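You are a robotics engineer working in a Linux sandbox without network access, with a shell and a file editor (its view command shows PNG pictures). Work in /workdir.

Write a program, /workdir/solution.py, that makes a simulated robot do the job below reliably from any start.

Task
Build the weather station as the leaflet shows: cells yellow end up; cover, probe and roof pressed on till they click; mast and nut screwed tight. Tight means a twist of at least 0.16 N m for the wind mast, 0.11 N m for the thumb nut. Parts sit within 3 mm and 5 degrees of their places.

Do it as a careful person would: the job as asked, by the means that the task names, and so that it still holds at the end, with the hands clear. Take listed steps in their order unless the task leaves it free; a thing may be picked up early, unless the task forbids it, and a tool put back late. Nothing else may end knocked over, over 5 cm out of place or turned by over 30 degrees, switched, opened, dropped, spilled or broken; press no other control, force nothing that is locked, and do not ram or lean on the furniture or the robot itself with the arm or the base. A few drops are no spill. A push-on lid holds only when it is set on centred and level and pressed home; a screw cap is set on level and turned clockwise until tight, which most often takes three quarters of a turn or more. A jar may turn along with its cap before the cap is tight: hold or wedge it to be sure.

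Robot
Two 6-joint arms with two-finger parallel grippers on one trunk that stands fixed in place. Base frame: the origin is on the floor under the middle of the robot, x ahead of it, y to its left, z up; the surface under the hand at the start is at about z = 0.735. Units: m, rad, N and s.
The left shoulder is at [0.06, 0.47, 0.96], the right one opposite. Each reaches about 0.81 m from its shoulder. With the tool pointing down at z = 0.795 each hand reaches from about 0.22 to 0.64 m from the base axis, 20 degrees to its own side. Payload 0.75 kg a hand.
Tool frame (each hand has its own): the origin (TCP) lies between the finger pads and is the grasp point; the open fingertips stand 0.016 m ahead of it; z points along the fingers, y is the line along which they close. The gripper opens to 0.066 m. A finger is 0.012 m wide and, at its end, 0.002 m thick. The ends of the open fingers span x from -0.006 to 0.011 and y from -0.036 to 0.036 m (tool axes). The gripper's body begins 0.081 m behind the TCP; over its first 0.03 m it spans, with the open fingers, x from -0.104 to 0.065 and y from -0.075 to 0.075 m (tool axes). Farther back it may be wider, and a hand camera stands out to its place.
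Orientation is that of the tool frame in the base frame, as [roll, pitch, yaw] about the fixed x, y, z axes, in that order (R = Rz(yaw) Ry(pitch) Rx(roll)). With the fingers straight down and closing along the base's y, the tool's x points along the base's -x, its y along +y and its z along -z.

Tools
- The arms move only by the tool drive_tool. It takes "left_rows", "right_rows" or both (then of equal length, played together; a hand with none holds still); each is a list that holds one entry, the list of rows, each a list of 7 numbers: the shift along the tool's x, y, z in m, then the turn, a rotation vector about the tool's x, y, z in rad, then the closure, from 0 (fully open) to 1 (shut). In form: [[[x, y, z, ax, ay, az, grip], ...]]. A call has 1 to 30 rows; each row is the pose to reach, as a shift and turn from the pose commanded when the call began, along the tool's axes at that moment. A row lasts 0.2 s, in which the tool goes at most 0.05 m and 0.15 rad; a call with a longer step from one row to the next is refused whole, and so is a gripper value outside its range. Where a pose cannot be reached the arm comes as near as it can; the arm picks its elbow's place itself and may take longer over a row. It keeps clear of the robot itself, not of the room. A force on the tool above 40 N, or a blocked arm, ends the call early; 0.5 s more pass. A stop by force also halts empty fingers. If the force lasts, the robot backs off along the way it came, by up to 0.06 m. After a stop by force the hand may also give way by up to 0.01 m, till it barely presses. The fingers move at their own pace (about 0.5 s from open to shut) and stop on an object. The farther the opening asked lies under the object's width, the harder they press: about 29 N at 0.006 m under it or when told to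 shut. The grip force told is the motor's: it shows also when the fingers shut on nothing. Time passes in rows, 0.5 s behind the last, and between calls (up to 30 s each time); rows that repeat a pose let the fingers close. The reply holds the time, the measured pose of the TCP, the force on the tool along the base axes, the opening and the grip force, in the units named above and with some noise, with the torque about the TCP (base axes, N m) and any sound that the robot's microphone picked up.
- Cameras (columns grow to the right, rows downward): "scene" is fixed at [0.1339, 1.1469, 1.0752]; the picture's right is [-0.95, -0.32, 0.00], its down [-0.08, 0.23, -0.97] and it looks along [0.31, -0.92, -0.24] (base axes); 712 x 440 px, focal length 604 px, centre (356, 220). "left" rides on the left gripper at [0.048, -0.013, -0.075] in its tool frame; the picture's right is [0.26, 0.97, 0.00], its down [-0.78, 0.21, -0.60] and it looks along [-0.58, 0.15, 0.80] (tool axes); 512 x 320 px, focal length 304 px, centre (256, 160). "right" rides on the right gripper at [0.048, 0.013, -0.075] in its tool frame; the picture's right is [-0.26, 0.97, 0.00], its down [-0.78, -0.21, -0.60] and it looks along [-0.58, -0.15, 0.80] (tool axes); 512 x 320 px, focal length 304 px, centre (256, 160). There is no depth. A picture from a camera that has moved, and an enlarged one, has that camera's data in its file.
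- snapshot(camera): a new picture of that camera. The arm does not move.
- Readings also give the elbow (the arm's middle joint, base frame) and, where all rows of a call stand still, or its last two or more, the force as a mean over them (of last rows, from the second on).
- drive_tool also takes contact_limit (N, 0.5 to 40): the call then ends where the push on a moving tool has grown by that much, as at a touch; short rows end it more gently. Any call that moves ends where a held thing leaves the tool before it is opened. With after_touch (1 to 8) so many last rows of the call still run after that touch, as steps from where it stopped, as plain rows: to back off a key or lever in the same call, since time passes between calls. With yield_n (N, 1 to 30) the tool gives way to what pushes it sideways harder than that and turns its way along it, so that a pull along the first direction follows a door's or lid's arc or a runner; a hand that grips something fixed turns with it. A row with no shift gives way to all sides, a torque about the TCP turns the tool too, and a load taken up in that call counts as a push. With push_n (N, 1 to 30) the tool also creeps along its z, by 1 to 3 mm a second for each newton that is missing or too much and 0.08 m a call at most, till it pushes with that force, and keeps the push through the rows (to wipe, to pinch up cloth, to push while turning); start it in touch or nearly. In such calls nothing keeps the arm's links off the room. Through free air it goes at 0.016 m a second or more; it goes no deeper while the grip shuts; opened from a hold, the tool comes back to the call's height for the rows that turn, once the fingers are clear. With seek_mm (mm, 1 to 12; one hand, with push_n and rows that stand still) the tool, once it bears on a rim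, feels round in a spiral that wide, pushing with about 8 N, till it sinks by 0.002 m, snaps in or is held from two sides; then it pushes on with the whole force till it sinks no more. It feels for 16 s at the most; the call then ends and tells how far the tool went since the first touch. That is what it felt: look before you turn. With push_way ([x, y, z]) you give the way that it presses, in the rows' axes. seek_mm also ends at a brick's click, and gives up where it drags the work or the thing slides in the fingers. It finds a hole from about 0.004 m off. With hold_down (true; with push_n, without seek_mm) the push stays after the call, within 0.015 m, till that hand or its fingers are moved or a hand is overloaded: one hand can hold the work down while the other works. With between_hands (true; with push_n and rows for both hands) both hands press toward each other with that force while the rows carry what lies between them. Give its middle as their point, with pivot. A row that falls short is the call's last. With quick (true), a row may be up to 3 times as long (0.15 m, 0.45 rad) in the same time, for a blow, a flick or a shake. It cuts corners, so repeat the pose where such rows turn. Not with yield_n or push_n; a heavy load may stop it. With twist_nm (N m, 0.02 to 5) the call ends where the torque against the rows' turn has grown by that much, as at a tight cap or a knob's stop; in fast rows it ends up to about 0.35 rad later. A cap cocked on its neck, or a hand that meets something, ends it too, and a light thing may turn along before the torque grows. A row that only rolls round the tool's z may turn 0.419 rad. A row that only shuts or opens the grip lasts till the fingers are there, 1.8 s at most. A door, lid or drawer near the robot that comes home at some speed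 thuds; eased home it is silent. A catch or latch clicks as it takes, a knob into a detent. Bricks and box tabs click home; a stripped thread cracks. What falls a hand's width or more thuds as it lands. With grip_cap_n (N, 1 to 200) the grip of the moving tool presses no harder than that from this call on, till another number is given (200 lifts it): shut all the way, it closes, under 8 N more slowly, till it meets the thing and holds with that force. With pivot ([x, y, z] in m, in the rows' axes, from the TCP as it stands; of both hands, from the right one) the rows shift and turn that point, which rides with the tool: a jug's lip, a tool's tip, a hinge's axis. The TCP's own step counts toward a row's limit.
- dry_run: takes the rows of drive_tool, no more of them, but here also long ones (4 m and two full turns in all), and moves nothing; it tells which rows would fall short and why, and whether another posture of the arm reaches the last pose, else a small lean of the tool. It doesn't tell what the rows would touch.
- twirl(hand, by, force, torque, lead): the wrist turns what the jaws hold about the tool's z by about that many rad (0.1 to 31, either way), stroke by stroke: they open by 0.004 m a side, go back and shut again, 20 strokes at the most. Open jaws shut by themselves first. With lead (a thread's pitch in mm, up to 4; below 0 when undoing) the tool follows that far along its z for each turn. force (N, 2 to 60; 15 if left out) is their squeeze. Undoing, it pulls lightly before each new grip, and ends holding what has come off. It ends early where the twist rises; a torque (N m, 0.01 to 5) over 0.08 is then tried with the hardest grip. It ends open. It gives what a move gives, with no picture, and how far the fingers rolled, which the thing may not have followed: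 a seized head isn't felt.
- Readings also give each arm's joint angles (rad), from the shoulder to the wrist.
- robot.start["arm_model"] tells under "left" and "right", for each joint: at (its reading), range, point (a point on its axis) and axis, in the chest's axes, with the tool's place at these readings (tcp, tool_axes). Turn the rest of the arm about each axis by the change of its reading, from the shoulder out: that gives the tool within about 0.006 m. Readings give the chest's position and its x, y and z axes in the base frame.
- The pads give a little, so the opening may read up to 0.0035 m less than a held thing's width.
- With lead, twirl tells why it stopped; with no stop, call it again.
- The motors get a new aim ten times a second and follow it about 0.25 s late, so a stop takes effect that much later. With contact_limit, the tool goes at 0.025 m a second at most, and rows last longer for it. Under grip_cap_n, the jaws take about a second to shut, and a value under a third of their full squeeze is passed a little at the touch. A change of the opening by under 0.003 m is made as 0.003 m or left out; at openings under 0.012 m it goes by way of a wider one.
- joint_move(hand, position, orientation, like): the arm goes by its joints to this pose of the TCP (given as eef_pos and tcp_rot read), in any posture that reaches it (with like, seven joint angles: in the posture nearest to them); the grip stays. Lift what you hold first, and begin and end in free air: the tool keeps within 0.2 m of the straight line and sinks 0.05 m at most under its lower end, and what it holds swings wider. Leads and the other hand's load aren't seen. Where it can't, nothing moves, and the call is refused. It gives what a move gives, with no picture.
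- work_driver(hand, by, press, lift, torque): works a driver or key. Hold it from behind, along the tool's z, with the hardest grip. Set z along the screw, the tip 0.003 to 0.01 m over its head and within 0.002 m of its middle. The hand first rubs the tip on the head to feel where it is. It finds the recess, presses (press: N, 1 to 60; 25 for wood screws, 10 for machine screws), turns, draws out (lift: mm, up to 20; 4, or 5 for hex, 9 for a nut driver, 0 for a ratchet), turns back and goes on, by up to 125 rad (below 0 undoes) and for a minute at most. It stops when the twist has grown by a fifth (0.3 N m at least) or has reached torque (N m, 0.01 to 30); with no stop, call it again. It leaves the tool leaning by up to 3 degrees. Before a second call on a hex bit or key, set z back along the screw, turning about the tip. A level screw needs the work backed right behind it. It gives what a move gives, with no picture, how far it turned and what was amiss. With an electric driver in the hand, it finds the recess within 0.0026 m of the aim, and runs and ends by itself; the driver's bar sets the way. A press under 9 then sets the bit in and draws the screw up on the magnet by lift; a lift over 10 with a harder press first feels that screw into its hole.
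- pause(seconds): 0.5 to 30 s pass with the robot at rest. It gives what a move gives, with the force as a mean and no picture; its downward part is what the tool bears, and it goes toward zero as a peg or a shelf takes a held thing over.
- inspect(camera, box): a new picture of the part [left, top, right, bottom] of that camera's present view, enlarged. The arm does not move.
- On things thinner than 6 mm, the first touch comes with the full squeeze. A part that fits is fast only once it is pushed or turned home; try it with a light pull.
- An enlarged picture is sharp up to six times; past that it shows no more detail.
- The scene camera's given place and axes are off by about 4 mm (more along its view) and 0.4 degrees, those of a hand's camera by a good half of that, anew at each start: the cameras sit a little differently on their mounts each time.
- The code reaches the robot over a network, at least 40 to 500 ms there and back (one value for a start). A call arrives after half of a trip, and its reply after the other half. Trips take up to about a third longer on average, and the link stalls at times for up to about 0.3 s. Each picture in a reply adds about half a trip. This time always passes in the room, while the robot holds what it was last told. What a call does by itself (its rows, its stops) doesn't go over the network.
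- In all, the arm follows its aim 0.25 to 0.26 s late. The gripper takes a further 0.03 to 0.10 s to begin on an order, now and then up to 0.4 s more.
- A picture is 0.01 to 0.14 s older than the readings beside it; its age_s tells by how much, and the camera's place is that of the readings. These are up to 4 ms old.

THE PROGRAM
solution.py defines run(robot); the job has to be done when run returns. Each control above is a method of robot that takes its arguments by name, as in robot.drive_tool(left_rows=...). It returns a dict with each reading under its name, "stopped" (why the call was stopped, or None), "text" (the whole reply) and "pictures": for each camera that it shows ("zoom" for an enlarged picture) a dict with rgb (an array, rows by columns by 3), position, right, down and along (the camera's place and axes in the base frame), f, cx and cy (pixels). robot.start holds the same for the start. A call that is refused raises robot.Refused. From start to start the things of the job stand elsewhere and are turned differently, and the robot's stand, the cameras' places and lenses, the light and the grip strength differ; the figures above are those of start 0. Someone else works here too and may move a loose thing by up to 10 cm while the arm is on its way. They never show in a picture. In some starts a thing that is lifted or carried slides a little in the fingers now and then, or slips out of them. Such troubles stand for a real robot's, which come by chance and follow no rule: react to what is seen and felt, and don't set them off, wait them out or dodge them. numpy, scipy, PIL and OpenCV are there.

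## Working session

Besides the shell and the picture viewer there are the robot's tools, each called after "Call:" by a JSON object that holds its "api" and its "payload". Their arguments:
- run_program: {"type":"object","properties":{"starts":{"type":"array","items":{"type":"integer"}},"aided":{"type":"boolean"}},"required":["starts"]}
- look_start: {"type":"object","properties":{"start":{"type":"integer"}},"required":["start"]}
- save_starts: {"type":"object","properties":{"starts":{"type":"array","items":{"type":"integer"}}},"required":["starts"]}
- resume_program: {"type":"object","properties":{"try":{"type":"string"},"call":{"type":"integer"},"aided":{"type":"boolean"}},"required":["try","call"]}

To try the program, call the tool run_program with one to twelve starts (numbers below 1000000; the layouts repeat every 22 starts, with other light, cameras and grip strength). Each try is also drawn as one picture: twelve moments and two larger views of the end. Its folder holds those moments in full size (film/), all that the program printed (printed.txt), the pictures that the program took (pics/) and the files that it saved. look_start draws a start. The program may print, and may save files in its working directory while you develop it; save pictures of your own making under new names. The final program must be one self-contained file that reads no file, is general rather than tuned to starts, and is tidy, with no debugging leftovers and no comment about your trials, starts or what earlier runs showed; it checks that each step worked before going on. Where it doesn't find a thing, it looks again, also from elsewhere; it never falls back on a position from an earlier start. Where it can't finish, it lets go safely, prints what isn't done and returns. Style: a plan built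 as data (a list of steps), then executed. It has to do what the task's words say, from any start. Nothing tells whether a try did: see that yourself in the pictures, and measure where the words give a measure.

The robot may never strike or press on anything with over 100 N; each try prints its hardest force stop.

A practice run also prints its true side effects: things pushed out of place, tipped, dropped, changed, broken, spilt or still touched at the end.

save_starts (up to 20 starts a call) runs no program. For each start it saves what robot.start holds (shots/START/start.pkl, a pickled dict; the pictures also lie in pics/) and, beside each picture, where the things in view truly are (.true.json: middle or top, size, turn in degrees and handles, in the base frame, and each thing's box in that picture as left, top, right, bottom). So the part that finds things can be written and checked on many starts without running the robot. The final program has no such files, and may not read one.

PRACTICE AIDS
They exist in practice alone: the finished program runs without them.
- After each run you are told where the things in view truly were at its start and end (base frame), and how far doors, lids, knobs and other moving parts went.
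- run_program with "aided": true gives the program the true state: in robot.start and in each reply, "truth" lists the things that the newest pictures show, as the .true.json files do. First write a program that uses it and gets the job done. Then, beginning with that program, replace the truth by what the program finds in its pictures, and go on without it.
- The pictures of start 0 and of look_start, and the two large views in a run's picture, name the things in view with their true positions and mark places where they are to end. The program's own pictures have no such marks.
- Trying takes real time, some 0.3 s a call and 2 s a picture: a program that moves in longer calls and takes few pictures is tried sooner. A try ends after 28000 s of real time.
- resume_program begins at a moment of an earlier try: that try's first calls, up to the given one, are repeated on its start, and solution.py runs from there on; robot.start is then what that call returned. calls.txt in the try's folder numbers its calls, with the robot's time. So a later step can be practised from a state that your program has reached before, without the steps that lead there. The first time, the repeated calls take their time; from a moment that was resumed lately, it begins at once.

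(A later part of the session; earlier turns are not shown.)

```bash
cd /workdir; cat src/g_room.py src/h_grasp.py
```

```text
# ------------------------------------------------------------- keeping clear

# How far the fingertips, finger roots and parts of the gripper's body keep off things.
HAND_MARGINS = np.array([1.2, 1.2, 4, 4, 7, 9, 7, 4]) * MM
TRAVEL_MARGIN, ARM_MARGIN, CUBE = 16 * MM, 22 * MM, 30 * MM
TRUNK = Shape(block("black", (0, 220), (-700, 700), (735, 850)),
              *[lathe("black", (140, 850), (140, 930), at=(60, y, 0), sides=12) for y in (470, -470)])


class Room:
    """What one arm has to keep clear of: points on things, and the ground under them."""

    def __init__(self, arm, mat, things, other=None):
        self.arm, self.mat = arm, mat
        x, y = mat.shape.points[:, :2].max(0)
        corners = np.array([(x, y, 0), (-x, y, 0), (-x, -y, 0), (x, -y, 0), (x, y, 0)])
        rim = np.vstack([np.linspace(a, b, 200) for a, b in zip(corners, corners[1:])])
        clouds = [(apply(mat.T, rim), 0), (TRUNK.skin, 0)] + [(apply(t.T, t.shape.skin), 0) for t in things]
        clouds += [(apply(t.T, t.shape.skin[::4]), ARM_MARGIN) for t in (other.body() if other else ())]
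        self.points = np.vstack([points for points, _ in clouds])
        self.padding = np.concatenate([np.full(len(points), padding) for points, padding in clouds])
        cubes = np.floor(self.points / CUBE).astype(int)
        _, first, number = np.unique(cubes @ [1, 1000, 1000000], return_index=True, return_inverse=True)
        self.centres = (cubes[first] + 0.5) * CUBE
        self.members = np.split(np.argsort(number), np.cumsum(np.bincount(number))[:-1])
        self.reaches = np.array([0.87 * CUBE + self.padding[m].max() for m in self.members])

    def gap(self, piece, T, horizon, ground=True):
        """How far a solid is from everything, up to the horizon."""
        normals = T[:3, :3] @ piece.planes[:, :3].T
        offsets = piece.planes[:, 3] - T[:3, 3] @ normals
        gap = min(horizon, heights_over_ground(apply(T, piece.points), self.mat).min()) if ground else horizon
        near = np.flatnonzero(np.linalg.norm(self.centres - apply(T, piece.middle), axis=1)
                              < piece.radius + self.reaches + gap)
        near = near[(self.centres[near] @ normals + offsets).max(1) < self.reaches[near] + gap]
        if len(near):
            index = np.concatenate([self.members[k] for k in near])
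            gap = min(gap, ((self.points[index] @ normals + offsets).max(1) - self.padding[index]).min())
        return gap

    def spare(self, q, width, enough, load=None, grip=None, low=False):
        """The room that hand, forearm and load have beyond their margins, up to `enough`.

        With `low`, the fingertips may come down to the ground.
        """
        T, (elbow, wrist, _) = forward(self.arm.shoulder, q), arm_points(self.arm.shoulder, q)
        solids = [(piece, T, margin) for piece, margin in zip(hand_shape(round(width / MM)).solids, HAND_MARGINS)]
        solids.append((LIMB.solids[0], limb(elbow, wrist).T, 10 * MM))
        solids += [(piece, T @ grip, 0.0) for piece in (load.shape.solids if load else ())]
        for k, (piece, place, margin) in enumerate(solids):
            enough = min(enough, self.gap(piece, place, enough + margin + 1e-9, k > 1 or not low) - margin)
            if enough < 0:
                break
        return enough

    def route(self, goal, chance):
        """Joint waypoints from where the arm is to the goal, or None."""
        arm, start = self.arm, self.arm.q
        places = lambda q: np.array([forward(arm.shoulder, q)[:3, 3], *arm_points(arm.shoulder, q)[:2]])
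        spare = lambda q: self.spare(q, arm.width, TRAVEL_MARGIN, arm.load, arm.grip)
        ends = [(places(q)[0], min(spare(q), TRAVEL_MARGIN) - 3 * MM) for q in (start, goal)]

        def clear(q):
            need = min(room + 0.12 * norm(places(q)[0] - end) for end, room in ends)
            return spare(q) >= min(need, TRAVEL_MARGIN - 1e-6)

        def joined(a, b):
            count = 2 + int(np.abs(b - a) @ [0.7, 0.7, 0.5, 0.15, 0.2, 0.1] / 0.02)
            shares = np.linspace(0, 1, count + 1)[1:-1]
            return all(clear(a + share * (b - a)) for share in sorted(shares, key=lambda s: (s * 4.1) % 1))

        def raised(q):
            T = forward(arm.shoulder, q)
            lifts = [UP * up - T[:3, 2] * back for up, back in ((0.04, 0), (0.03, 0.04), (0.09, 0.03), (0.15, 0.06))]
            return [via for via in (arm.joints(shifted(T, lift)) for lift in lifts) if via is not None]

        def random_vias():
            for _ in range(60):
                q = start + chance.uniform(0, 1) * (goal - start) + chance.normal(0, 0.25, 6)
                T = forward(arm.shoulder, q)
                T[2, 3] = chance.uniform(0.92, 1.15)
                yield from (via for via in [arm.joints(T)] if via is not None)

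        if joined(start, goal):
            return [goal]
        trees = [[start]], [[goal]]
        for via in itertools.chain(raised(start), raised(goal), random_vias()):
            if not clear(via):
                continue
            links = [next((path + [via] for path in tree[:12] if joined(path[-1], via)), None) for tree in trees]
            if all(links):
                return links[0][1:] + links[1][-2::-1]
            for tree, link in zip(trees, links):
                tree += [link] if link else []
        return None


# ------------------------------------------------------------ choosing grasps

PAD = np.array([3.5, 0, 9]) * MM        # the point between the pads that is set on a part's axis
TIP_HEIGHT, BACK_OFF, LIFT, JAW_PLAY, REGRASP_COST = 2 * MM, 45 * MM, 30 * MM, 12 * MM, 3.0
TILTS = (0, 10, 20, 28, 35, 40, 44, 48, 51, 54, 57, 61, 66, 73, 80, 90, 100)
# For each part: the jaws' span and the height of the fingers' lowest corner on it (mm),
# and, if it is not round there, the azimuth from which the hand comes.
GRIPS = {
    "cell": [(14, 36, None)], "cover": [(27.4, 36, 0), (46.6, 36, 90)], "probe": [(13.6, 34, None)],
    "louvre": [(52, 2, None)], "roof": [(52, 2, None)], "tube": [(34, 42, None)], "funnel": [(52, 21, None)],
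    "mast": [(18, 80, None)], "rotor": [(21.6, 20, None)], "ring": [(22, 2, None)], "vane": [(22, 14, None)],
    "nut": [(26, 2.5, None)],
}
# The same for lying parts, with heights from their axis; then the place along that axis,
# and whether the jaws close on the part's ends.
LYING_GRIPS = {
    "cell": [(14, -5, None, 24, False), (47.6, -5, None, 23.8, True)],
    "cover": [(46.6, 0, 90, 27.5, False), (27.4, 6, 0, 27.5, False), (55, 3, 90, 27.5, True), (55, 13, 0, 27.5, True)],
    "probe": [(13.6, -4.8, None, 36, False)], "tube": [(34, -7, None, 35, False)], "mast": [(18, -6, None, 60, False)],
}


@dataclass(frozen=True)
class Style:
    """A way to hold a part, whatever its turn about its own axis; lengths in mm."""
    tilt: float
    roll: float
    span: float
    low: float
    azimuth: float
    along: float = None
    endwise: bool = False

    @property
    def opening(self):
        return min(self.span * MM + JAW_PLAY, FULL_OPENING)

    def grip(self):
        """The hand's pose in the part's frame, at azimuth zero."""
        height = self.low + 5.3 * abs(math.sin(self.tilt)) + 6 * abs(math.cos(self.tilt))
        grip = pose((0, 0, height * MM), pointing(0, self.tilt, self.roll)) @ pose(-PAD)
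        if self.along is None:
            return grip
        return pose((0, 0, self.along * MM), rot_y(90 * DEG) @ rot_z(90 * DEG * self.endwise)) @ grip

    @property
    def azimuths(self):
        if self.azimuth is None:
            return np.arange(0, 1 if self.endwise else 360, 7.5) * DEG
        return self.azimuth * DEG + np.array([0, math.pi])


@functools.cache
def styles(kind):
    ways = list(itertools.product(TILTS, GRIPS[kind]))
    ways += itertools.product(range(-56, 57, 7), LYING_GRIPS.get(kind, ()))
    return [Style(tilt * DEG, roll, *grip) for tilt, grip in ways for roll in (0, math.pi)]


@functools.cache
def grips(kind):
    """All poses of the hand in a part's frame, and the number of each one's style."""
    found = [(pose(rotation=rot_z(azimuth)) @ style.grip, number)
             for number, style in enumerate(styles(kind)) for azimuth in style.azimuths]
    return tuple(np.array(column) for column in zip(*found))


@dataclass
class Hold:
    """A hand's pose on a part, and the shift by which the open hand gets clear of it."""
    cost: float
    arm: Arm = None
    style: Style = None
    hand: np.ndarray = None
    away: np.ndarray = None


def strain(q):
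    """A cost that grows toward the joints' limits and the singular postures."""
    room = np.maximum(np.minimum(q - JOINT_LOW, JOINT_HIGH - q), 0)
    return np.exp(-room / [0.1, 0.1, 0.17, 0.1, 0.13, 0.1]) @ [1.5, 1.5, 4, 1.5, 3, 1.5]


def ground_lift(hands, openings, mat):
    """How far each of these poses has to be raised to keep the fingertips off the ground."""
    tips = np.vstack([piece.points for piece in hand_shape(0).solids[:2]])
    outward = np.repeat([[0, 0.5, 0], [0, -0.5, 0]], len(tips) // 2, 0)
    tips = np.concatenate([tips + outward * (openings - less)[:, None, None] for less in (0, JAW_PLAY)], 1)
    heights = heights_over_ground(tips @ hands[:, :3, :3].transpose(0, 2, 1) + hands[:, None, :3, 3], mat)
    return np.maximum(TIP_HEIGHT - heights.min(1), 0)


class Site:
    """A pose at which a part is taken or set down, with the best hold there for each arm and style.

    `rise` is the way straight up from there, and `sweep` the turn that a screw needs before it is let go.
    With `spins`, the part may come to stand there turned any way about its axis.
    """

    def __init__(self, thing, rooms, rise=LIFT, sweep=0.0, spins=False):
        self.thing, self.rooms, self.rise, self.sweep, self.spins = thing, rooms, rise, sweep, spins
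        self.styles, self.holds = styles(thing.kind), {}
        T, (local, numbers) = thing.T, grips(thing.kind)
        hands = (T if thing.kind == "cover" else T @ pose(rotation=rot_z(heading(T[2, :2])))) @ local
        level = (np.abs(hands[:, 2, 1]) < 0.3) & (hands[:, 2, 2] < -0.25)
        self.hands, self.numbers = hands[level], numbers[level]
        self.costs = np.full((len(rooms), len(self.styles)), math.inf)      # too low, until checked
        for row, arm in zip(self.costs, rooms):
            costs, numbers, *_ = self.options(arm, self.hands, self.numbers)
            np.minimum.at(row, numbers, costs)

    def swept(self, hands, share=1.0):
        return turned(np.eye(4), -share * self.sweep * self.thing.T[:3, 2], self.thing.T[:3, 3]) @ hands

    def options(self, arm, hands, numbers):
        """The holds within the arm's range: costs, style numbers, poses, ways out and the joint angles passed."""
        near = arm.in_range(inverse(arm.shoulder, hands))
        hands, numbers = hands[near], numbers[near]
        opening, fuss = np.array([(s.opening, 0.3 * bool(s.roll) + s.endwise) for s in self.styles])[numbers].T
        lift = ground_lift(hands, opening, self.rooms[arm].mat)
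        hands = shifted(hands, lift[:, None] * UP)
        last, found = self.swept(hands), []
        poses = [hands, shifted(hands, UP * self.rise), shifted(hands, UP * self.rise / 2)]
        poses += [self.swept(hands, 0.5), last] if self.sweep else []
        slant = 2 * (hands[:, 2, 2] + 1) + (hands[:, 2, 1] / 0.2) ** 2 + fuss
        for back, up, extra in ((BACK_OFF, 0, 0), (0, LIFT, 0.3), (1.7 * BACK_OFF, 0, 0.4)):
            away = up * UP - back * last[:, :3, 2]
            paths = inverse(arm.shoulder, np.stack(poses + [shifted(last, away / 2), shifted(last, away)], 1))
            good = arm.in_range(paths).all(1) & (np.ptp(paths, axis=1).max(1) < 1 + 2 * self.sweep) & (lift < 5 * MM)
            costs = slant + extra + (strain(paths[:, 0]) + strain(paths).max(1)) / 2
            found.append([column[good] for column in (costs, numbers, hands, away, paths)])
        return [np.concatenate(column) for column in zip(*found)]

    def fits(self, hand, style, away):
        """Whether the fingers can get to the part and close on it without meeting the rest of it."""
        tests = [(1, 0.0, 4 * MM)]
        if not (self.spins and self.thing.kind in ("rotor", "vane")):
            tests += [(0, (style.span + 4) * MM, 0.2 * MM)] + [(share, style.opening, 2 * MM) for share in (0, 0.3, 0.6)]
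        return all(hand_shape(round(width / MM)).distance(
            apply(inv(shifted(hand, share * away)) @ self.thing.T, self.thing.shape.skin)).min() > margin
            for share, width, margin in tests)

    def best(self, arm, style, hands):
        """The cheapest hold, among these poses of the hand, that is within reach and clear."""
        room, best = self.rooms[arm], Hold(math.inf)
        options = zip(*self.options(arm, hands, np.full(len(hands), self.styles.index(style))))
        for cost, _, hand, away, path in sorted(options, key=lambda option: option[0]):
            spare = 10 * MM if cost < best.cost else 0
            for q in path:
                spare = room.spare(q, style.opening, spare, low=True) if spare > 0 else 0
            cost += 2.5 * (1 - spare / (10 * MM)) ** 2
            if spare > 0 and cost < best.cost and self.fits(self.swept(hand), style, away) \
                    and room.spare(path[-1], 0, 3 * MM) >= 3 * MM:
                best = Hold(cost, arm, style, hand, away)
        return best

    def check(self, key):
        """Works out one entry of the costs in full; tells whether that was still to do."""
        if key in self.holds:
            return False
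        side, number = divmod(key, len(self.styles))
        self.holds[key] = self.best(list(self.rooms)[side], self.styles[number], self.hands[self.numbers == number])
        self.costs.flat[key] = self.holds[key].cost
        return True


def cheapest_way(start, goal, stages):
    """The cheapest way to carry a part to its goal, if need be by way of stages: its cost and its legs.

    A leg is the hold that takes the part, the site that it goes to, and the hold there.
    """
    sites = [start, goal] + stages
    while True:
        costs = np.array([site.costs.ravel() for site in sites])
        rests = [np.where(np.arange(len(sites)) == 1, 0, math.inf)]
        for _ in range(3):
            via = (costs + (costs + rests[-1][:, None]).min(0)).min(1) + REGRASP_COST
            rests.append(np.r_[math.inf, 0, via[2:]])
        here, legs, total = 0, [], (costs[0] + costs + rests[-1][:, None]).min()
        while here != 1 and total < math.inf:
            following, key = divmod(int(np.argmin(costs[here] + costs + rests.pop()[:, None])), costs.shape[1])
            legs.append((sites[here], sites[following], key))
            here = following
        ends = [(site, key) for *pair, key in legs for site in pair]
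        if not any(site.check(key) for site, key in ends[:1] + ends[::-1]):
            return total, [(a.holds[key], b, b.holds[key]) for a, b, key in legs]


def first_leg(start, goal, stages):
    cost, legs = cheapest_way(start, goal, [])
    if cost > REGRASP_COST + 2:
        cost, legs = cheapest_way(start, goal, stages())
    if not legs:
        raise Trouble(f"no hand can bring the {start.thing.kind} to its place")
    return legs[0]
```

```bash
cd /workdir; cat src/i_bench.py src/j_plan.py src/k_build.py
```

```text
# --------------------------------------------------------- knowing the bench

# Poses of a hand for the survey: x, y to its own side, z, azimuth, tilt, roll.
SURVEY = [(.25, .48, 1.05, 15, -18, 0), (.34, .42, 1.07, 60, -8, 0), (.37, .52, 1.07, 0, 0, 0),
          (.50, .44, 1.05, 65, 0, 0), (.50, .52, 1.05, 0, 5, 0), (.55, .58, 1.02, 0, 0, 85),
          (.55, .42, 1.03, 0, 15, 45), (.44, .36, 1.07, -30, 15, 0), (.38, .46, 1.03, -90, 0, 0),
          (.25, .30, 1.05, 10, -20, 0), (.25, .06, 1.04, 0, -16, 0), (.36, .20, 1.08, 0, 0, -45),
          (.48, .22, 1.05, -25, 10, 0), (.54, .24, 1.01, -60, 25, -30), (.50, .12, 1.03, -10, 28, 0),
          (.44, .10, 1.08, 20, 20, 30), (.36, .06, 1.05, 0, 0, 0), (.42, .00, 1.02, -45, 25, -45),
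          (.40, .22, 1.00, -80, 20, -50), (.50, .34, 1.00, 0, 0, 100)]
PARKED = (.25, .45, 1.08, 0, 0, 0)
TABLE_HEIGHT = 0.735
# Neighbourhoods in which a part may be set down to be taken anew.
STAGING = [(0.36, 0.0), (0.40, 0.20), (0.40, -0.20), (0.42, 0.42), (0.42, -0.42)]


def posture(arm, x, y, z, azimuth, tilt, roll):
    R = pointing(arm.side * azimuth * DEG, tilt * DEG, arm.side * roll * DEG)
    return inverse(arm.shoulder, pose((x, arm.side * y, z), R))


class Bench:
    """The two arms, and what is known of the things before them."""

    def __init__(self, robot):
        self.arms = [Arm(robot, name) for name in HANDS]
        self.chance = np.random.default_rng(0)
        self.mat = self.base = None
        self.fixtures, self.loose, self.built = [], [], []

    def other(self, arm):
        return self.arms[arm is self.arms[0]]

    def things(self, *without):
        return [thing for thing in [self.base] + self.fixtures + self.built + self.loose if thing not in without]

    def scene(self, viewer):
        """All that may show in a picture of this arm's camera, but for its own fingers."""
        return self.things() + self.other(viewer).body()

    def room(self, arm, *without, alone=False):
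        return Room(arm, self.mat, self.things(arm.load, *without), None if alone else self.other(arm))

    # Moving about

    def go(self, arm, q):
        """Takes an arm round all obstacles to these joint angles."""
        path = self.room(arm).route(q, self.chance)
        if path is None and self.park(self.other(arm)):
            path = self.room(arm).route(q, self.chance)
        if path is None:
            raise Trouble(f"the {arm.name} arm finds no free way")
        arm.follow([via for via in path for _ in range(2)][:-1], 0.7 if arm.load else 1.0)

    def park(self, arm):
        """Takes an empty hand out of the way; tells whether it had to move."""
        q = posture(arm, *PARKED)
        if arm.load or np.abs(arm.q - q).max() < 0.1:
            return False
        path = self.room(arm).route(q, self.chance)
        if path:
            arm.follow([via for via in path for _ in range(2)][:-1])
        return bool(path)

    # Looking

    def survey(self):
        """Each hand in turn takes pictures of its half of the table."""
        views = []
        for arm in self.arms:
            self.other(arm).follow([posture(self.other(arm), *PARKED)])
            for place in SURVEY:
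                arm.follow([posture(arm, *place)] * 2)
                views.append(arm.look())
        self.arms[-1].follow([posture(self.arms[-1], *PARKED)])
        return views

    def take_stock(self, wanted):
        """Calibrates the arms, and finds the board and the parts."""
        views = self.survey()
        for arm in self.arms:
            own = [view for view in views if view.arm is arm]
            seat_camera(arm, own)
            arm.gain[:] = balance(own, TABLE_HEIGHT)
            for view in own:
                arm.finish(view)
        tracks = find_tracks(views)
        calibrate(self.arms, views, tracks)
        mat, _ = find_board(views, TABLE_HEIGHT)
        levelling = turned(np.eye(4), swing(mat.T[:3, 2], UP), mat.T[:3, 3])
        calibrate(self.arms, views, tracks, shifted(levelling, UP * (TABLE_HEIGHT + MAT_THICKNESS - mat.T[2, 3])))
        self.mat, self.base = find_board(views, TABLE_HEIGHT)
        self.fixtures = [Thing(kind, self.mat.T) for kind in HOLDERS + ["leaflet"]]
        self.loose = search(wanted, views, self.mat, self.things())

    def viewpoints(self, arm, ball, points, elevation, side):
        """Joint angles from which the camera sees these points in a ball (middle, radius), the best first.

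        The best are near and at about this elevation; if a level direction is given, they look along or against it.
        """
        middle, radius = ball
        target, scene = Thing("ball", pose(middle), Shape(block("black", *[(-radius / MM, radius / MM)] * 3))), self.scene(arm)
        distances = 0.165 + radius + np.array([0, 0.05, 0.11, 0.18, 0.26])
        mounts = np.array([pose((0, 0, -d), rot_z(roll)) for d in distances for roll in (0, -0.6, 0.6)]) @ inv(arm.true_mount)
        rated, here = [], arm.q
        for azimuth, rise in itertools.product(np.arange(0, 360, 12) * DEG, np.array([14, 22, 31, 41, 52, 64, 80]) * DEG):
            axes = rot_z(azimuth) @ rot_y(math.pi / 2 + rise) @ rot_z(-math.pi / 2)
            qs = inverse(arm.shoulder, pose(middle, axes) @ mounts)
            if arm.in_range(qs).any():
                eye, unhidden = middle - distances[1] * axes[:, 2], np.ones(len(points), bool)
                for piece, T in in_line(eye, target, scene):
                    origin, local = apply(inv(T), eye), apply(inv(T), points)
                    unhidden &= (piece.entry(origin, local - origin) > 0.98) | (piece.distance(local) < MM)
                worth = 5 * unhidden.mean() - ((rise - elevation) / 0.5) ** 2 - 4 * np.repeat(distances, 3) \
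                    - 0.4 * strain(qs) - 0.12 * np.abs(qs - here).max(1)
                worth += 0 if side is None else 4 * min(abs(side @ axes[:, 2]), 0.8)
                rated += [item for item in zip(worth, qs) if arm.in_range(item[1])]
        return [q for _, q in sorted(rated, key=lambda item: -item[0])]

    def go_to_see(self, arm, ball, points, elevation, side=None):
        """Takes the camera to the best free viewpoint; returns the level direction across its line of sight."""
        if arm.width < FULL_OPENING - 4 * MM:
            arm.open_to(FULL_OPENING)
        room = self.room(arm)
        free = (q for q in self.viewpoints(arm, ball, points, elevation, side)
                if room.spare(q, FULL_OPENING, 20 * MM) >= 20 * MM)
        for q in itertools.islice(free, 4):
            path = room.route(q, self.chance)
            if path:
                arm.follow([via for via in path for _ in range(2)])
                return unit(np.cross(ball[0] - (arm.hand @ arm.true_mount)[:3, 3], UP))
        raise Trouble(f"the {arm.name} camera finds no place to look from")

    def views_of(self, arm, ball, points, elevation, side=None):
        """Two enlarged pictures of a ball, from different sides."""
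        views = []
        for _ in range(2):
            side = self.go_to_see(arm, ball, points, elevation, side)
            views.append(arm.look(*ball))
        return views

    # Places to set things down

    def stages(self, thing, rooms):
        """Sites on free ground at which this part would rest."""
        others = [t for t in self.things(thing) if t.kind != "leaflet"]
        tree = cKDTree(np.vstack([apply(t.T, t.shape.skin)[:, :2] for t in others]))
        grid = np.array(list(itertools.product(np.arange(0.30, 0.56, 0.01), np.arange(-0.55, 0.56, 0.01))))
        local = apply(inv(self.mat.T), np.c_[grid, np.zeros(len(grid))])
        inside = (self.mat.shape.points[:, :2].max(0) - np.abs(local[:, :2])).min(1)
        free = tree.query(grid)[0] - thing.shape.radius
        usable = (free > 12 * MM) & (np.abs(inside) > min(thing.shape.radius, 45 * MM) + 10 * MM)
        sites = []
        for zone in STAGING:
            worth = np.where(usable, np.minimum(free, 0.07) - 0.25 * np.linalg.norm(grid - zone, axis=1), -1)
            k = np.argmax(worth)
            place = np.r_[grid[k], self.mat.T[2, 3] - (MAT_THICKNESS if inside[k] < 0 else 0)]
            for about_x, about_y, steps in STAGE_RESTS[thing.kind] if usable[k] else ():
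                for yaw in np.arange(steps) * 2 * math.pi / steps:
                    R = rot_z(yaw) @ rot_y(about_y * DEG) @ rot_x(about_x * DEG)
                    sites.append(Site(thing.at(resting(thing.kind, R, place)), rooms, spins=True))
        return sites


STAGE_RESTS = {kind: [(0, 0, 1)] for kind in GRIPS} | {
    "cell": [(0, 0, 1), (0, 90, 12)], "cover": [(0, 0, 9), (90, 0, 12), (0, 90, 12)], "probe": [(0, 90, 12)],
    "tube": [(0, 0, 1), (0, 90, 12)], "funnel": [(0, 0, 1), (0, 59, 12)], "mast": [(0, 94, 12)],
    "nut": [(0, 0, 1), (0, 90, 12)]}


# ------------------------------------------------------------------ the plan

@dataclass(frozen=True)
class Step:
    """A part goes on or into its host, down a guide of `travel` mm to `place` (mm, in the host's frame)."""
    part: str
    host: str
    place: tuple
    travel: float
    finish: str = "set"
    force: float = 9.0
    torque: float = 0.0


PLAN = [
    Step("cell", "base", (HOLDER - CELL_STEP, 0, 26.5), 33.5, "set", 25),
    Step("cell", "base", (HOLDER + CELL_STEP, 0, 26.5), 33.5, "set", 25),
    Step("cover", "base", (HOLDER, 0, 26), 50, "click", 29),
    Step("probe", "base", (TEMP, 0, 27.5), 10, "click", 29),
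    Step("louvre", "probe", (0, 0, 10), 62),
    Step("louvre", "probe", (0, 0, 23), 49),
    Step("louvre", "probe", (0, 0, 36), 36),
    Step("louvre", "probe", (0, 0, 49), 23),
    Step("roof", "probe", (0, 0, 62), 10, "click", 29),
    Step("tube", "base", (RAIN, 0, 26), 17.5),
    Step("funnel", "tube", (0, 0, 61.5), 8.5),
    Step("mast", "base", (WIND, 0, 27.5), 10, "screw", 4, 0.16),
    Step("rotor", "mast", (0, 0, 97.5), 72.5),
    Step("ring", "mast", (0, 0, 127.5), 42.5),
    Step("vane", "mast", (0, 0, 135.5), 34.5),
    Step("nut", "mast", (0, 0, 160), 10, "screw", 4, 0.11),
]
HOVER, FIRST_TURN = 12 * MM, 45 * DEG


# ------------------------------------------------------------------ handling

def note(*_):
    pass


def keep(*_):
    pass


def sample(thing, count=40):
    return apply(thing.T, thing.shape.skin[::max(1, len(thing.shape.skin) // count)])


class Builder(Bench):
    """Takes the parts and puts them in their places."""

    def host(self, step):
        return next(thing for thing in [self.base] + self.built if thing.kind == step.host)

    def seat(self, step):
        return self.host(step).T @ pose(np.array(step.place) * MM)

    def nearest_arm(self, point):
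        return min(self.arms, key=lambda arm: norm(point - arm.shoulder))

    def examine(self, thing):
        """Fits a loose part to new close pictures; returns them."""
        arm = self.nearest_arm(thing.middle)
        self.park(self.other(arm))
        side = thing.T[:3, 2] if thing.kind in ("cover", "tube") and lean(thing.T) > 0.5 else None
        views = self.views_of(arm, (thing.middle, thing.shape.radius + 12 * MM), sample(thing), 38 * DEG, side)
        before = thing.T.copy()
        fit({thing: resting_belief(thing, self.mat, 4 * MM)}, views, self.scene(arm), (6, 4, 2.5, 1.5))
        support = fit({thing: grounded_belief(thing, self.mat)}, views, self.scene(arm), (2, 1.2, 0.8, 0.5))
        if thing.kind == "cover":
            note("openness", openness(thing, views))
            if (openness(thing, views) or 0) < 0:
                turn_over(thing)
        note("examine", thing.kind, support[thing], colouring(thing, views, self.scene(arm)), d6(before, thing.T))
        keep("look_" + thing.kind, views, [thing], self.scene(arm))
        return views

    def pick(self, thing, hold, views):
        arm, style = hold.arm, hold.style
        grip = inv(thing.T) @ hold.hand
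        self.park(self.other(arm))
        arm.open_to(style.opening)
        self.go(arm, arm.joints(shifted(hold.hand, hold.away)))
        view, before = arm.look(), thing.T.copy()
        support = fit({thing: belief(thing, 0.8 * MM, 0.005)}, [view], self.scene(arm), (2, 1.2, 0.8), 0.3 * MM)
        note("pre", support[thing], colouring(thing, [view], self.scene(arm)), d6(before, thing.T))
        keep("pre_" + thing.kind, [view], [thing], self.scene(arm))
        hand = thing.T @ grip
        arm.settle(hand, PAD, np.array([1.3, 1.3, 1.2]) * MM)
        note("at", d6(arm.hand, hand))
        arm.open_to(0)
        note("width", mm(arm.width), style.span, d6(arm.hand, hand))
        if not -5 < arm.width / MM - style.span < 3:
            raise Trouble(f"the fingers did not get the {thing.kind}")
        across, middle = arm.hand[:3, 1], apply(thing.T, [0, 0, apply(grip, PAD)[2]])
        thing.T = shifted(thing.T, across * (across @ (arm.hand[:3, 3] - middle)))
        arm.hold(thing)
        arm.slide(shifted(arm.hand, UP * LIFT))
        note("lifted", mm(arm.width))

    def hold_at(self, site, arm, style):
        """The best pose at this site for the hand that holds its part."""
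        turns = (0, 180) if arm.load.kind == "cover" else np.arange(0, 360, 5)
        hold = site.best(arm, style, site.thing.T @ [pose(rotation=rot_z(turn * DEG)) for turn in turns] @ inv(arm.grip))
        if hold.arm is None:
            raise Trouble(f"the {arm.load.kind} cannot be set down as it is held")
        return hold

    def measure_load(self, arm, step):
        """Looks at the held part over its seat with both cameras, and notes how it sits in the hand."""
        thing, host, watcher = arm.load, self.host(step), self.other(arm)
        entry = apply(self.seat(step), [0, 0, step.travel * MM])
        top = apply(thing.T, [0, 0, min(thing.shape.height, 0.08)])
        ball = (entry + top) / 2 - UP * 8 * MM, max(norm(top - entry) / 2 + 16 * MM, min(thing.shape.radius, 0.05) + 8 * MM)
        points = np.vstack([sample(thing, 30), entry + circle(12 * MM, 0, 12)])
        views = self.views_of(watcher, ball, points, 20 * DEG) + [arm.look()]
        before, hb, bb = thing.T.copy(), host.T.copy(), self.base.T.copy()
        scene = self.scene(watcher)
        beliefs = {self.base: belief(self.base, 0.5 * MM, 0.002), host: belief(host, 0.5 * MM, 0.002 if host is self.base else 0.01)}
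        fit(beliefs, views, scene, (3, 2, 1.2), 1 * MM)
        beliefs[thing] = belief(thing, 2 * MM, (0.04, 0.1, 0.04), arm.hand[:3, :3])
        support = fit(beliefs, views, scene, (5, 3, 2, 1.2, 0.8, 0.5), 1 * MM)
        note("measure", support[thing], support[host], "in hand", d6(inv(arm.hand) @ before, inv(arm.hand) @ thing.T), "base", d6(bb, self.base.T), "host", d6(hb, host.T))
        keep("hover_" + thing.kind, views, [thing] + [t for t in beliefs if t is not thing], scene)
        arm.hold(thing)

    def over(self, arm, step, height):
        """The hand's pose that holds its part straight over the seat, so far above its home."""
        seat, T = self.seat(step), arm.load.T
        turn = heading(seat[:3, :3].T @ rot(swing(T[:3, 2], seat[:3, 2])) @ T[:3, 0])
        turn = math.pi * round(turn / math.pi) if step.part == "cover" else turn
        return seat @ pose((0, 0, height), rot_z(turn)) @ inv(arm.grip)

    def offset(self, arm, step):
        """Where the held part's foot is, seen from its seat."""
        return apply(inv(self.seat(step)), arm.load.T[:3, 3])

    def fetch(self, step):
        """Brings the step's part over its seat."""
        seat = self.seat(step)
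        thing = min((t for t in self.loose if t.kind == step.part), key=lambda t: norm(t.middle - seat[:3, 3]))
        while True:
            views = self.examine(thing)
            rooms = {arm: self.room(arm, thing, alone=True) for arm in self.arms}
            goal = Site(thing.at(seat), rooms, step.travel * MM + HOVER, FIRST_TURN * (step.finish == "screw"), True)
            hold, site, there = first_leg(Site(thing, rooms), goal, lambda: self.stages(thing, rooms))
            note("hold", hold.arm.name, hold.style.tilt / DEG, hold.style, hold.cost, "direct" if site is goal else site.thing.T[:3, 3])
            arm = hold.arm
            self.pick(thing, hold, views)
            if site is goal:
                hold = self.hold_at(goal, arm, hold.style)
                self.go(arm, arm.joints(shifted(hold.hand, UP * goal.rise)))
                return hold
            self.set_down(site, there)

    def set_down(self, site, hold):
        arm = hold.arm
        if lean(site.thing.T) < 0.1 and arm.load.kind != "cover":
            hold = self.hold_at(site, arm, hold.style)
        self.go(arm, arm.joints(shifted(hold.hand, UP * LIFT)))
        low = heights_over_ground(apply(hold.hand @ arm.grip, arm.load.shape.points), self.mat).min()
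        hand = shifted(hold.hand, -UP * low)
        arm.settle(shifted(hand, 5 * MM * UP), PAD, 3 * MM)
        for _, push, _ in itertools.islice(arm.descent(PAD, apply(hand, PAD)[2]), 10):
            if push > 2 or arm.hand[2, 3] < hand[2, 3] - 2 * MM:
                break
        note("down", d6(arm.hand, hand))
        self.let_go(hold)

    def lower(self, arm, step):
        """Lines the held part up and lowers it; tells whether it got home."""
        foot = arm.grip[:3, 3]
        arm.settle(self.over(arm, step, (step.travel + 3) * MM), foot, np.array([0.7, 0.7, 2]) * MM)
        note("aligned", mm(self.offset(arm, step)))
        home = False
        for reply, push, _ in itertools.islice(arm.descent(foot, self.seat(step)[2, 3]), 60):
            height = self.offset(arm, step)[2]
            if step.finish == "click":
                home = "snap" in reply["text"] or "click" in reply["text"]
            else:
                home = height < 1.5 * MM and push > 3
            inside = height < (step.travel - 0.7) * MM
            if home or reply["stopped"] or push > (step.force if inside else min(step.force, 11)) or height < -3.5 * MM:
                break
        note("lowered", home, mm(self.offset(arm, step)))
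        arm.ease()
        return home

    def let_go(self, hold):
        arm = hold.arm
        arm.hold(None)
        arm.open_to(hold.style.opening)
        arm.slide(shifted(arm.hand, hold.away))
```

```bash
cd /workdir; cat dev/build.py dev/harness.py dev/x_common.py dev/t_exp.py dev/t_stock.py dev/show.py dev/mot.py dev/lib.py dev/plan.py
```

```text
# usage: build.py tail.py [checkpoint.pkl]   |  build.py final
import sys,glob,base64,zlib
s=''.join(open(f).read() for f in sorted(glob.glob('src/*.py')))
if sys.argv[1]!='final':
    ck=base64.b64encode(zlib.compress(open(sys.argv[2],'rb').read())).decode() if len(sys.argv)>2 else ''
    s+=open('dev/harness.py').read()+open('dev/x_common.py').read()+f'CK={ck!r}\n'+open(sys.argv[1]).read()
compile(s,'solution.py','exec');open('solution.py','w').write(s);print(len(s.splitlines()),'lines')


# ==== dev harness
import pickle,base64,time,sys,zlib,traceback
from PIL import Image
np.set_printoptions(suppress=True,precision=2,linewidth=200)
WANT=dict(cell=2,cover=1,probe=1,louvre=4,roof=1,tube=1,funnel=1,mast=1,rotor=1,ring=1,vane=1,nut=1)
class Proxy:
    def __init__(s,robot,n=0): s._r=robot;s.n=n;s.start=robot.start;s.Refused=robot.Refused;s.log=open('log.txt','w',buffering=1)
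    def __getattr__(s,name):
        f=getattr(s._r,name)
        def call(**k):
            s.n+=1;r=f(**k)
            if name not in('snapshot','inspect'):
                extra=[l for l in r['text'].split('\n') if not l.startswith(('clock','left_','right_','chest','left joints','right joints','stops so far'))]
                o={a:b for a,b in k.items() if not a.endswith('_rows')}
                if extra or r.get('stopped'): say(f'  [{s.n}] {o}',r.get('stopped'),' | '.join(extra)[:400])
            return r
        return call
PX=None
def say(*a):
    t=' '.join(f'{x:.2f}' if isinstance(x,float) else str(x) for x in a)
    if PX: PX.log.write(t+'\n')
    else: print(t)
note=say
def mm(v): return np.round(np.asarray(v)*1e3,1)
def d6(A,B): d=difference(A,B);return f'{mm(d[:3])}mm {np.round(d[3:]/DEG,1)}deg'
def state(b):
    ths=[b.mat,b.base]+b.fixtures+b.built+b.loose
    ix=lambda t:None if t is None else ths.index(t)
    return dict(things=[(t.kind,t.T,{k:v for k,v in t.__dict__.items() if k not in('kind','T','shape')}) for t in ths],fix=[ix(t) for t in b.fixtures],built=[ix(t) for t in b.built],loose=[ix(t) for t in b.loose],
      arms=[{k:(ix(v) if k=='load' else v) for k,v in a.__dict__.items() if k!='robot'} for a in b.arms],n=PX.n if PX else 0)
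def restore(s,robot,cls=None):
    cls=cls or globals().get('Builder',Bench);b=cls.__new__(cls);ths=[Thing(k,T) for k,T,_ in s['things']]
    for t,(_,_,e) in zip(ths,s['things']): t.__dict__.update(e)
    b.mat,b.base=ths[:2];b.fixtures,b.built,b.loose=[[ths[i] for i in s[k]] for k in('fix','built','loose')];b.chance=np.random.default_rng(0);b.arms=[]
    for d in s['arms']:
        a=Arm.__new__(Arm);a.__dict__.update(d);a.robot=robot;a.load=None if d['load'] is None else ths[d['load']];b.arms.append(a)
    return b
def checkpoint(b,tag=''):
    pickle.dump(state(b),open(f'ck{PX.n}.pkl','wb'));say(f'== checkpoint {PX.n} {tag} t={time.time()-T0:.0f}')
T0=time.time()
def overlay(v,ths,scene,g=.65):
    im=(255*(np.clip(v.rgb*v.gain,0,255)/255.)**g).astype(np.uint8)
    for th in ths:
        if v.depth(th.middle)<.03:continue
        P,N,I=outline(v,th,in_line(v.eye,th,scene),70 if th.kind!='base' else 300)
        for u in v.project(P): cv2.circle(im,(int(u[0]*16-8),int(u[1]*16-8)),14,(0,255,0) if th is ths[0] else (255,0,255),-1,shift=4)
    return im
def keep(tag,views,ths,scene):
    ims=[cv2.resize(overlay(v,ths,scene),(640,400),interpolation=cv2.INTER_AREA) for v in views]
    Image.fromarray(np.hstack(ims)).save(f'o{PX.n:04d}_{tag}.jpg',quality=88)
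    pickle.dump(([(cv2.imencode('.png',v.rgb)[1],v.f,v.centre,v.T,np.packbits(v.free),v.gain) for v in views],[(t.kind,t.T,round(t.shape.solids[0].points[:,1].min()*2e3) if t.kind=='hand' else None) for t in ths+[t for t in scene if t not in ths]],len(ths)),open(f'o{PX.n:04d}_{tag}.pkl','wb'))
def begin(robot):
    global PX
    if CK:
        s=pickle.loads(zlib.decompress(base64.b64decode(CK)));PX=Proxy(robot,s['n']);return restore(s,PX)
    PX=Proxy(robot);b=globals().get('Builder',Bench)(PX);b.take_stock(WANT);say('found',len(b.loose),[(t.kind,round(t.rating,2)) for t in b.loose if t.rating<.5]);checkpoint(b,'stock');return b
MOTION=[];WAYS=[]
_play=Arm.play
def _logged(self,aims,**o):
    A=[self.aim]+aims;r=_play(self,aims,**o);WAYS.append(np.array(A));pickle.dump(WAYS,open('ways.pkl','wb'));MOTION.append((PX.n,self.name,self.shoulder,self.aim,self.read,self.force,self.torque,self.width));pickle.dump(MOTION,open('motion.pkl','wb'));return r
Arm.play=_logged
STIFF=np.array([43,265,227,10,37,10.])
def enter(b,arm,step):
    foot=arm.grip[:3,3];seat=b.seat(step)
    for k in range(4):
        arm.settle(b.over(arm,step,(step.travel+3)*MM),foot,np.array([.7,.7,2])*MM)
        say('aligned',mm(b.offset(arm,step)))
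        r=arm.lower(b.offset(arm,step)[2]-(step.travel-3.5)*MM,3*MM,3);say('entered',r,mm(b.offset(arm,step)))
        if b.offset(arm,step)[2]<(step.travel-2)*MM: checkpoint(b,'entered');return True
def down(b,arm,step):
    h=b.offset(arm,step)[2]
    r=h<8*MM or arm.lower(h-6*MM,8*MM);say('down',r,mm(b.offset(arm,step)))
    r=r and arm.lower(b.offset(arm,step)[2]+3*MM,2*MM,3);say('down',r,mm(b.offset(arm,step)));checkpoint(b,'down')
def slopes(arm,point):
    q=arm.q;p=apply(forward(arm.shoulder,q),point)
    return np.array([(apply(forward(arm.shoulder,q+d),point)-p)/1e-4 for d in 1e-4*np.eye(6)])
def press(b,arm,step,top=27):
    q0,c0=arm.q,inverse(arm.shoulder,arm.aim);S=slopes(arm,arm.grip[:3,3])[:,2];F0=arm.force;H=arm.hand
    for f in np.arange(3,top+1,3):
        r=arm.play([forward(arm.shoulder,c0-f*S/STIFF)]*3)
        say('  press',f,mm(b.offset(arm,step)),'dF',(arm.force-F0)@rot_z(q0[0]),'M',arm.torque,'dq',mm(arm.q-q0),'dc',mm(-f*S/STIFF))
        if r['stopped'] or 'heard' in r['text']:break
    arm.play([forward(arm.shoulder,c0)]*2);say('  eased',mm(b.offset(arm,step)),'dq',mm(arm.q-q0))
def finish(b,hold,step):
    arm=hold.arm;th=arm.load;b.let_go(hold);b.loose.remove(th);b.built.append(th)
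    w=b.other(arm);v=[w.look(th.middle,th.shape.radius+.015),arm.look()];T=th.T.copy();S=b.things()+arm.body()
    say('after',fit({th:belief(th,3*MM,.02),b.base:belief(b.base,.3*MM,.001)},v,S,(5,3,2,1),MM)[th],d6(b.seat(step),th.T));keep('done_'+th.kind,v,[th,b.base],S)
    R=b.seat(step)[:3,:3];th.T=b.seat(step)@pose((0,0,apply(inv(b.seat(step)),th.T[:3,3])[2]),rot_z(heading(R.T@th.T[:3,0])))
    checkpoint(b,'done')
def held(b):
    arm=[a for a in b.arms if a.load][0];return Hold(0,arm,Style(0,0,GRIPS[arm.load.kind][0][0],0,0),None,-BACK_OFF*arm.hand[:3,2])
def run(robot):
    b=begin(robot)
    for a in b.arms:a.bias[1]+=.01;a.bias[2]+=.012
    b.arms[1].bias[:]=0
    for step in PLAN[5:12]:
        hold=b.fetch(step);arm=hold.arm;checkpoint(b,'hover '+step.part)
        if step.part=='mast':
            w=b.other(arm);p=arm.load.T[:3,3]
            v=b.views_of(w,(p,.03),sample(arm.load),0);keep('under',v,[arm.load,b.base],b.things());checkpoint(b,'under');return
        b.measure_load(arm,step);say('offset',mm(b.offset(arm,step)));checkpoint(b,'measured')
        if not b.lower(arm,step): say('NOT HOME');checkpoint(b,'stuck')
        finish(b,hold,step)
def run(robot):
    b=begin(robot);print('found',len(b.loose))
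# show.py run pattern... -> pics/a.png (one row per overlay file)
import sys,glob,numpy as np
from PIL import Image,ImageDraw
run=glob.glob(f'runs/{sys.argv[1]}*')[0];fs=sorted(f for p in sys.argv[2:] for f in glob.glob(f'{run}/o*{p}*.jpg'))
tiles=[]
for f in fs:
    a=Image.open(f)
    for k in range(a.width//640):
        t=a.crop((640*k,0,640*k+640,400));ImageDraw.Draw(t).text((4,4),f.split('/')[-1][:-4],fill=(255,0,255));tiles.append(t)
cols=3 if len(tiles)<=9 else 4;w=560 if cols==3 else 450;h=w*5//8;rows=-(-len(tiles)//cols)
out=Image.new('RGB',(w*min(cols,len(tiles)),h*rows))
for i,t in enumerate(tiles):out.paste(t.resize((w,h),Image.LANCZOS),(i%cols*w,i//cols*h))
out.save('pics/a.png');print(len(tiles),'tiles')
exec(open('dev/lib.py').read())
np.set_printoptions(precision=1)
prev={}
for n,name,sh,aim,read,F,M,w in pickle.load(open(glob.glob(f'runs/{sys.argv[1]}*/motion.pkl')[0],'rb')):
    q=inverse(sh,read);c=inverse(sh,aim);el,wr,_=arm_points(sh,q);A=rot_z(q[0]);tau=np.array([np.cross(UP,wr-sh),np.cross(A[:,1],wr-sh),np.cross(A[:,1],wr-el)])@F
    if name in prev and int(sys.argv[2])<=n<=int(sys.argv[3]):
        f=lambda v:' '.join(f'{x:6.1f}' for x in np.clip(v,-999,999))
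        print(n,name[0],'dc',f((c-prev[name][0])[:5]*1e3),'| dq',f((q-prev[name][1])[:5]*1e3),'| lead',f((c-q)[:5]*1e3),'| tau',f(tau))
    prev[name]=c,q
import sys,glob,pickle,time;sys.path.insert(0,'dev')
from PIL import ImageDraw
from sheet import *
for f in sorted(glob.glob('src/*.py')):exec(compile(open(f).read(),f,'exec'))
exec(compile(open('dev/harness.py').read(),'harness','exec'))
def draw(v,ths,scene=None,g=.6): return overlay(v,ths,scene or ths,g)
def kind_of(t): return t['name'].split()[-1]
def load(p): return restore(pickle.load(open(p,'rb')),None)
def layout(st):
    b=load('runs/013_start1/ck83.pkl')
    if st in(1,3): return load(f'runs/013_start{st}/ck83.pkl')
    V,m,bs,tr=pickle.load(open(f'dev/v{st}.pkl','rb'));b.mat.T=m;b.base.T=bs
    for f in b.fixtures:f.T=m
    b.loose=[Thing(k,T) for k,T in pickle.load(open(f'dev/f{st}.pkl','rb'))];return b
def kept(p):
    vs,ts,n=pickle.load(open(p,'rb'));V=[]
    for png,f,c,T,free,g in vs:
        v=View(cv2.imdecode(png,1),f,c,T);v.free=np.unpackbits(free)[:v.free.size].reshape(v.free.shape)>0;v.gain=g;V.append(v)
    S=[Thing(k,T,hand_shape(abs(w)) if k=='hand' else LIMB if k=='limb' else None) for k,T,w in ts];return V,S[:n],S
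class A:pass
exec(open('dev/lib.py').read())
for st in map(int,sys.argv[1:]):
    b=layout(st);out=[];t0=time.time()
    for step in PLAN:
        host=[t for t in [b.base]+b.built if t.kind==step.host][0];S=host.T@pose(np.array(step.place)*MM)
        th=min((t for t in b.loose if t.kind==step.part),key=lambda t:norm(t.middle-S[:3,3]));txt=step.part
        for leg in range(4):
            rooms={a:b.room(a,th,alone=True) for a in b.arms}
            start=Site(th,rooms);goal=Site(th.at(S),rooms,step.travel*MM+HOVER,FIRST_TURN*(step.finish=='screw'),True)
            try: h,site,h2=first_leg(start,goal,lambda:b.stages(th,rooms));arm,style=h.arm,h.style
            except Trouble: txt+=f' FAIL({len(start.holds)},{len(goal.holds)})';break
            txt+=f" {arm.name[0]}{style.tilt/DEG:.0f}{'r'*bool(style.roll)}{'E'*style.endwise}{'L'*bool(style.along)}{'^'*int(h.away[2]==LIFT)}({h.cost:.1f}+{h2.cost:.1f})"
            if site is goal:break
            g=inv(th.T)@h.hand;th.T=h2.hand@inv(g) if step.part in('rotor','vane') else site.thing.T;txt+='>'
        th.T=S;b.loose.remove(th);b.built.append(th);out.append(txt)
    print(st,f'{time.time()-t0:.0f}s',' | '.join(out),flush=True)
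```

```bash
cd /workdir; ls runs/021_start3 | head -80; tail -30 runs/021_start3/log.txt; python3 dev/show.py 021 under
```

```text
calls.txt
ck401.pkl
ck408.pkl
ck429.pkl
ck444.pkl
ck450.pkl
ck492.pkl
ck509.pkl
ck517.pkl
ck532.pkl
ck548.pkl
ck555.pkl
ck571.pkl
ck584.pkl
ck591.pkl
ck610.pkl
ck629.pkl
ck635.pkl
ck651.pkl
ck667.pkl
ck671.pkl
film
film.png
log.txt
motion.pkl
o0392_look_louvre.jpg
o0392_look_louvre.pkl
o0395_pre_louvre.jpg
o0395_pre_louvre.pkl
o0408_hover_louvre.jpg
o0408_hover_louvre.pkl
o0429_done_louvre.jpg
o0429_done_louvre.pkl
o0435_look_louvre.jpg
o0435_look_louvre.pkl
o0438_pre_louvre.jpg
o0438_pre_louvre.pkl
o0450_hover_louvre.jpg
o0450_hover_louvre.pkl
o0492_done_louvre.jpg
o0492_done_louvre.pkl
o0499_look_louvre.jpg
o0499_look_louvre.pkl
o0502_pre_louvre.jpg
o0502_pre_louvre.pkl
o0517_hover_louvre.jpg
o0517_hover_louvre.pkl
o0532_done_louvre.jpg
o0532_done_louvre.pkl
o0537_look_roof.jpg
o0537_look_roof.pkl
o0541_pre_roof.jpg
o0541_pre_roof.pkl
o0555_hover_roof.jpg
o0555_hover_roof.pkl
o0571_done_roof.jpg
o0571_done_roof.pkl
o0576_look_tube.jpg
o0576_look_tube.pkl
o0579_pre_tube.jpg
o0579_pre_tube.pkl
o0591_hover_tube.jpg
o0591_hover_tube.pkl
o0610_done_tube.jpg
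o0610_done_tube.pkl
o0618_look_funnel.jpg
o0618_look_funnel.pkl
o0622_pre_funnel.jpg
o0622_pre_funnel.pkl
o0635_hover_funnel.jpg
o0635_hover_funnel.pkl
o0651_done_funnel.jpg
o0651_done_funnel.pkl
o0659_look_mast.jpg
o0659_look_mast.pkl
o0662_pre_mast.jpg
o0662_pre_mast.pkl
o0671_under.jpg
o0671_under.pkl
pics
lifted 50.80
== checkpoint 629 hover funnel t=1359
measure (0.5614973262032086, 105) (0.7761194029850746, 52) in hand [-0.5  2.   0.2]mm [-2.4 -1.1  0.5]deg base [-0.  -0.4 -0.8]mm [ 0.1  0.  -0.1]deg host [0.2 0.  0.7]mm [-0.3 -0.1  0. ]deg
offset [-2.5  2.8 17.4]
== checkpoint 635 measured t=1385
    swoop [ 2.7 -0.7  2.1] [ 1.5 -0.3 -2.5 -3.2  3.1 -0.9]
    swoop [-1.6 -0.3 -0.4] [ 0.7 -0.6 -2.  -3.1  0.4  0.1]
    swoop [-0.2 -0.1  1.5] [ 0.9  3.2 -5.3 -3.6  1.4  0.2]
aligned [-0.1  0.2 13. ]
    low [-0.3  0. ] 9.40 f 0.00 push -0.51 F [4.74 0.1  4.1 ]
    low [0.1 0.4] 7.90 f -0.00 push 0.71 F [ 2.31 -0.7   4.7 ]
    low [-0.5  1.1] 5.20 f 0.00 push 0.41 F [ 2.85 -1.3   4.7 ]
    low [-1.   0.7] 2.10 f 0.00 push -0.29 F [3.36 0.65 4.2 ]
    low [-0.3  1.1] 0.30 f -0.00 push -0.22 F [ 2.4 -0.9  4. ]
    low [-0.6  1.4] -1.10 f -0.00 push 0.02 F [5.51 0.22 4.7 ]
    low [-0.6  2. ] -1.10 f 0.00 push 2.09 F [ 5.67 -0.05  6.8 ]
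    low [-1.4  3.4] -1.50 f 4.59 push 6.99 F [16.26  0.65 13.5 ]
lowered True [ 3.4  1.7 -1.4]
after (0.7165354330708661, 91) [-1.1 -0.2 -1.4]mm [-0.1  0.6 19.8]deg
== checkpoint 651 done t=1454
examine mast (0.8134328358208955, 109) 0.73 [ 0.1  1.4 -0.9]mm [-0.1  0.3  1.6]deg
hold right 35.00 Style(tilt=0.6108652381980153, roll=0, span=18, low=80, azimuth=None, along=None, endwise=False) 0.39 direct
pre (0.8636363636363636, 38) 0.00 [ 0.3 -0.2 -0.3]mm [0.  0.1 0. ]deg
    swoop [-0.1 -1.3  1.3] [ 0.6  2.1 -3.2  1.3  1.1 -3.1]
    swoop [ 0.2  0.4 -0.5] [-0.8  2.3 -3.7  3.1  3.3 -2.8]
at [-0.2 -0.4  0.5]mm [ 0.2  0.3 -0.1]deg
width 16.60 18 [ 0.3 -0.5  1.1]mm [ 0.2  0.2 -0.1]deg
lifted 16.60
== checkpoint 667 hover mast t=1497
== checkpoint 671 under t=1509
2 tiles
```

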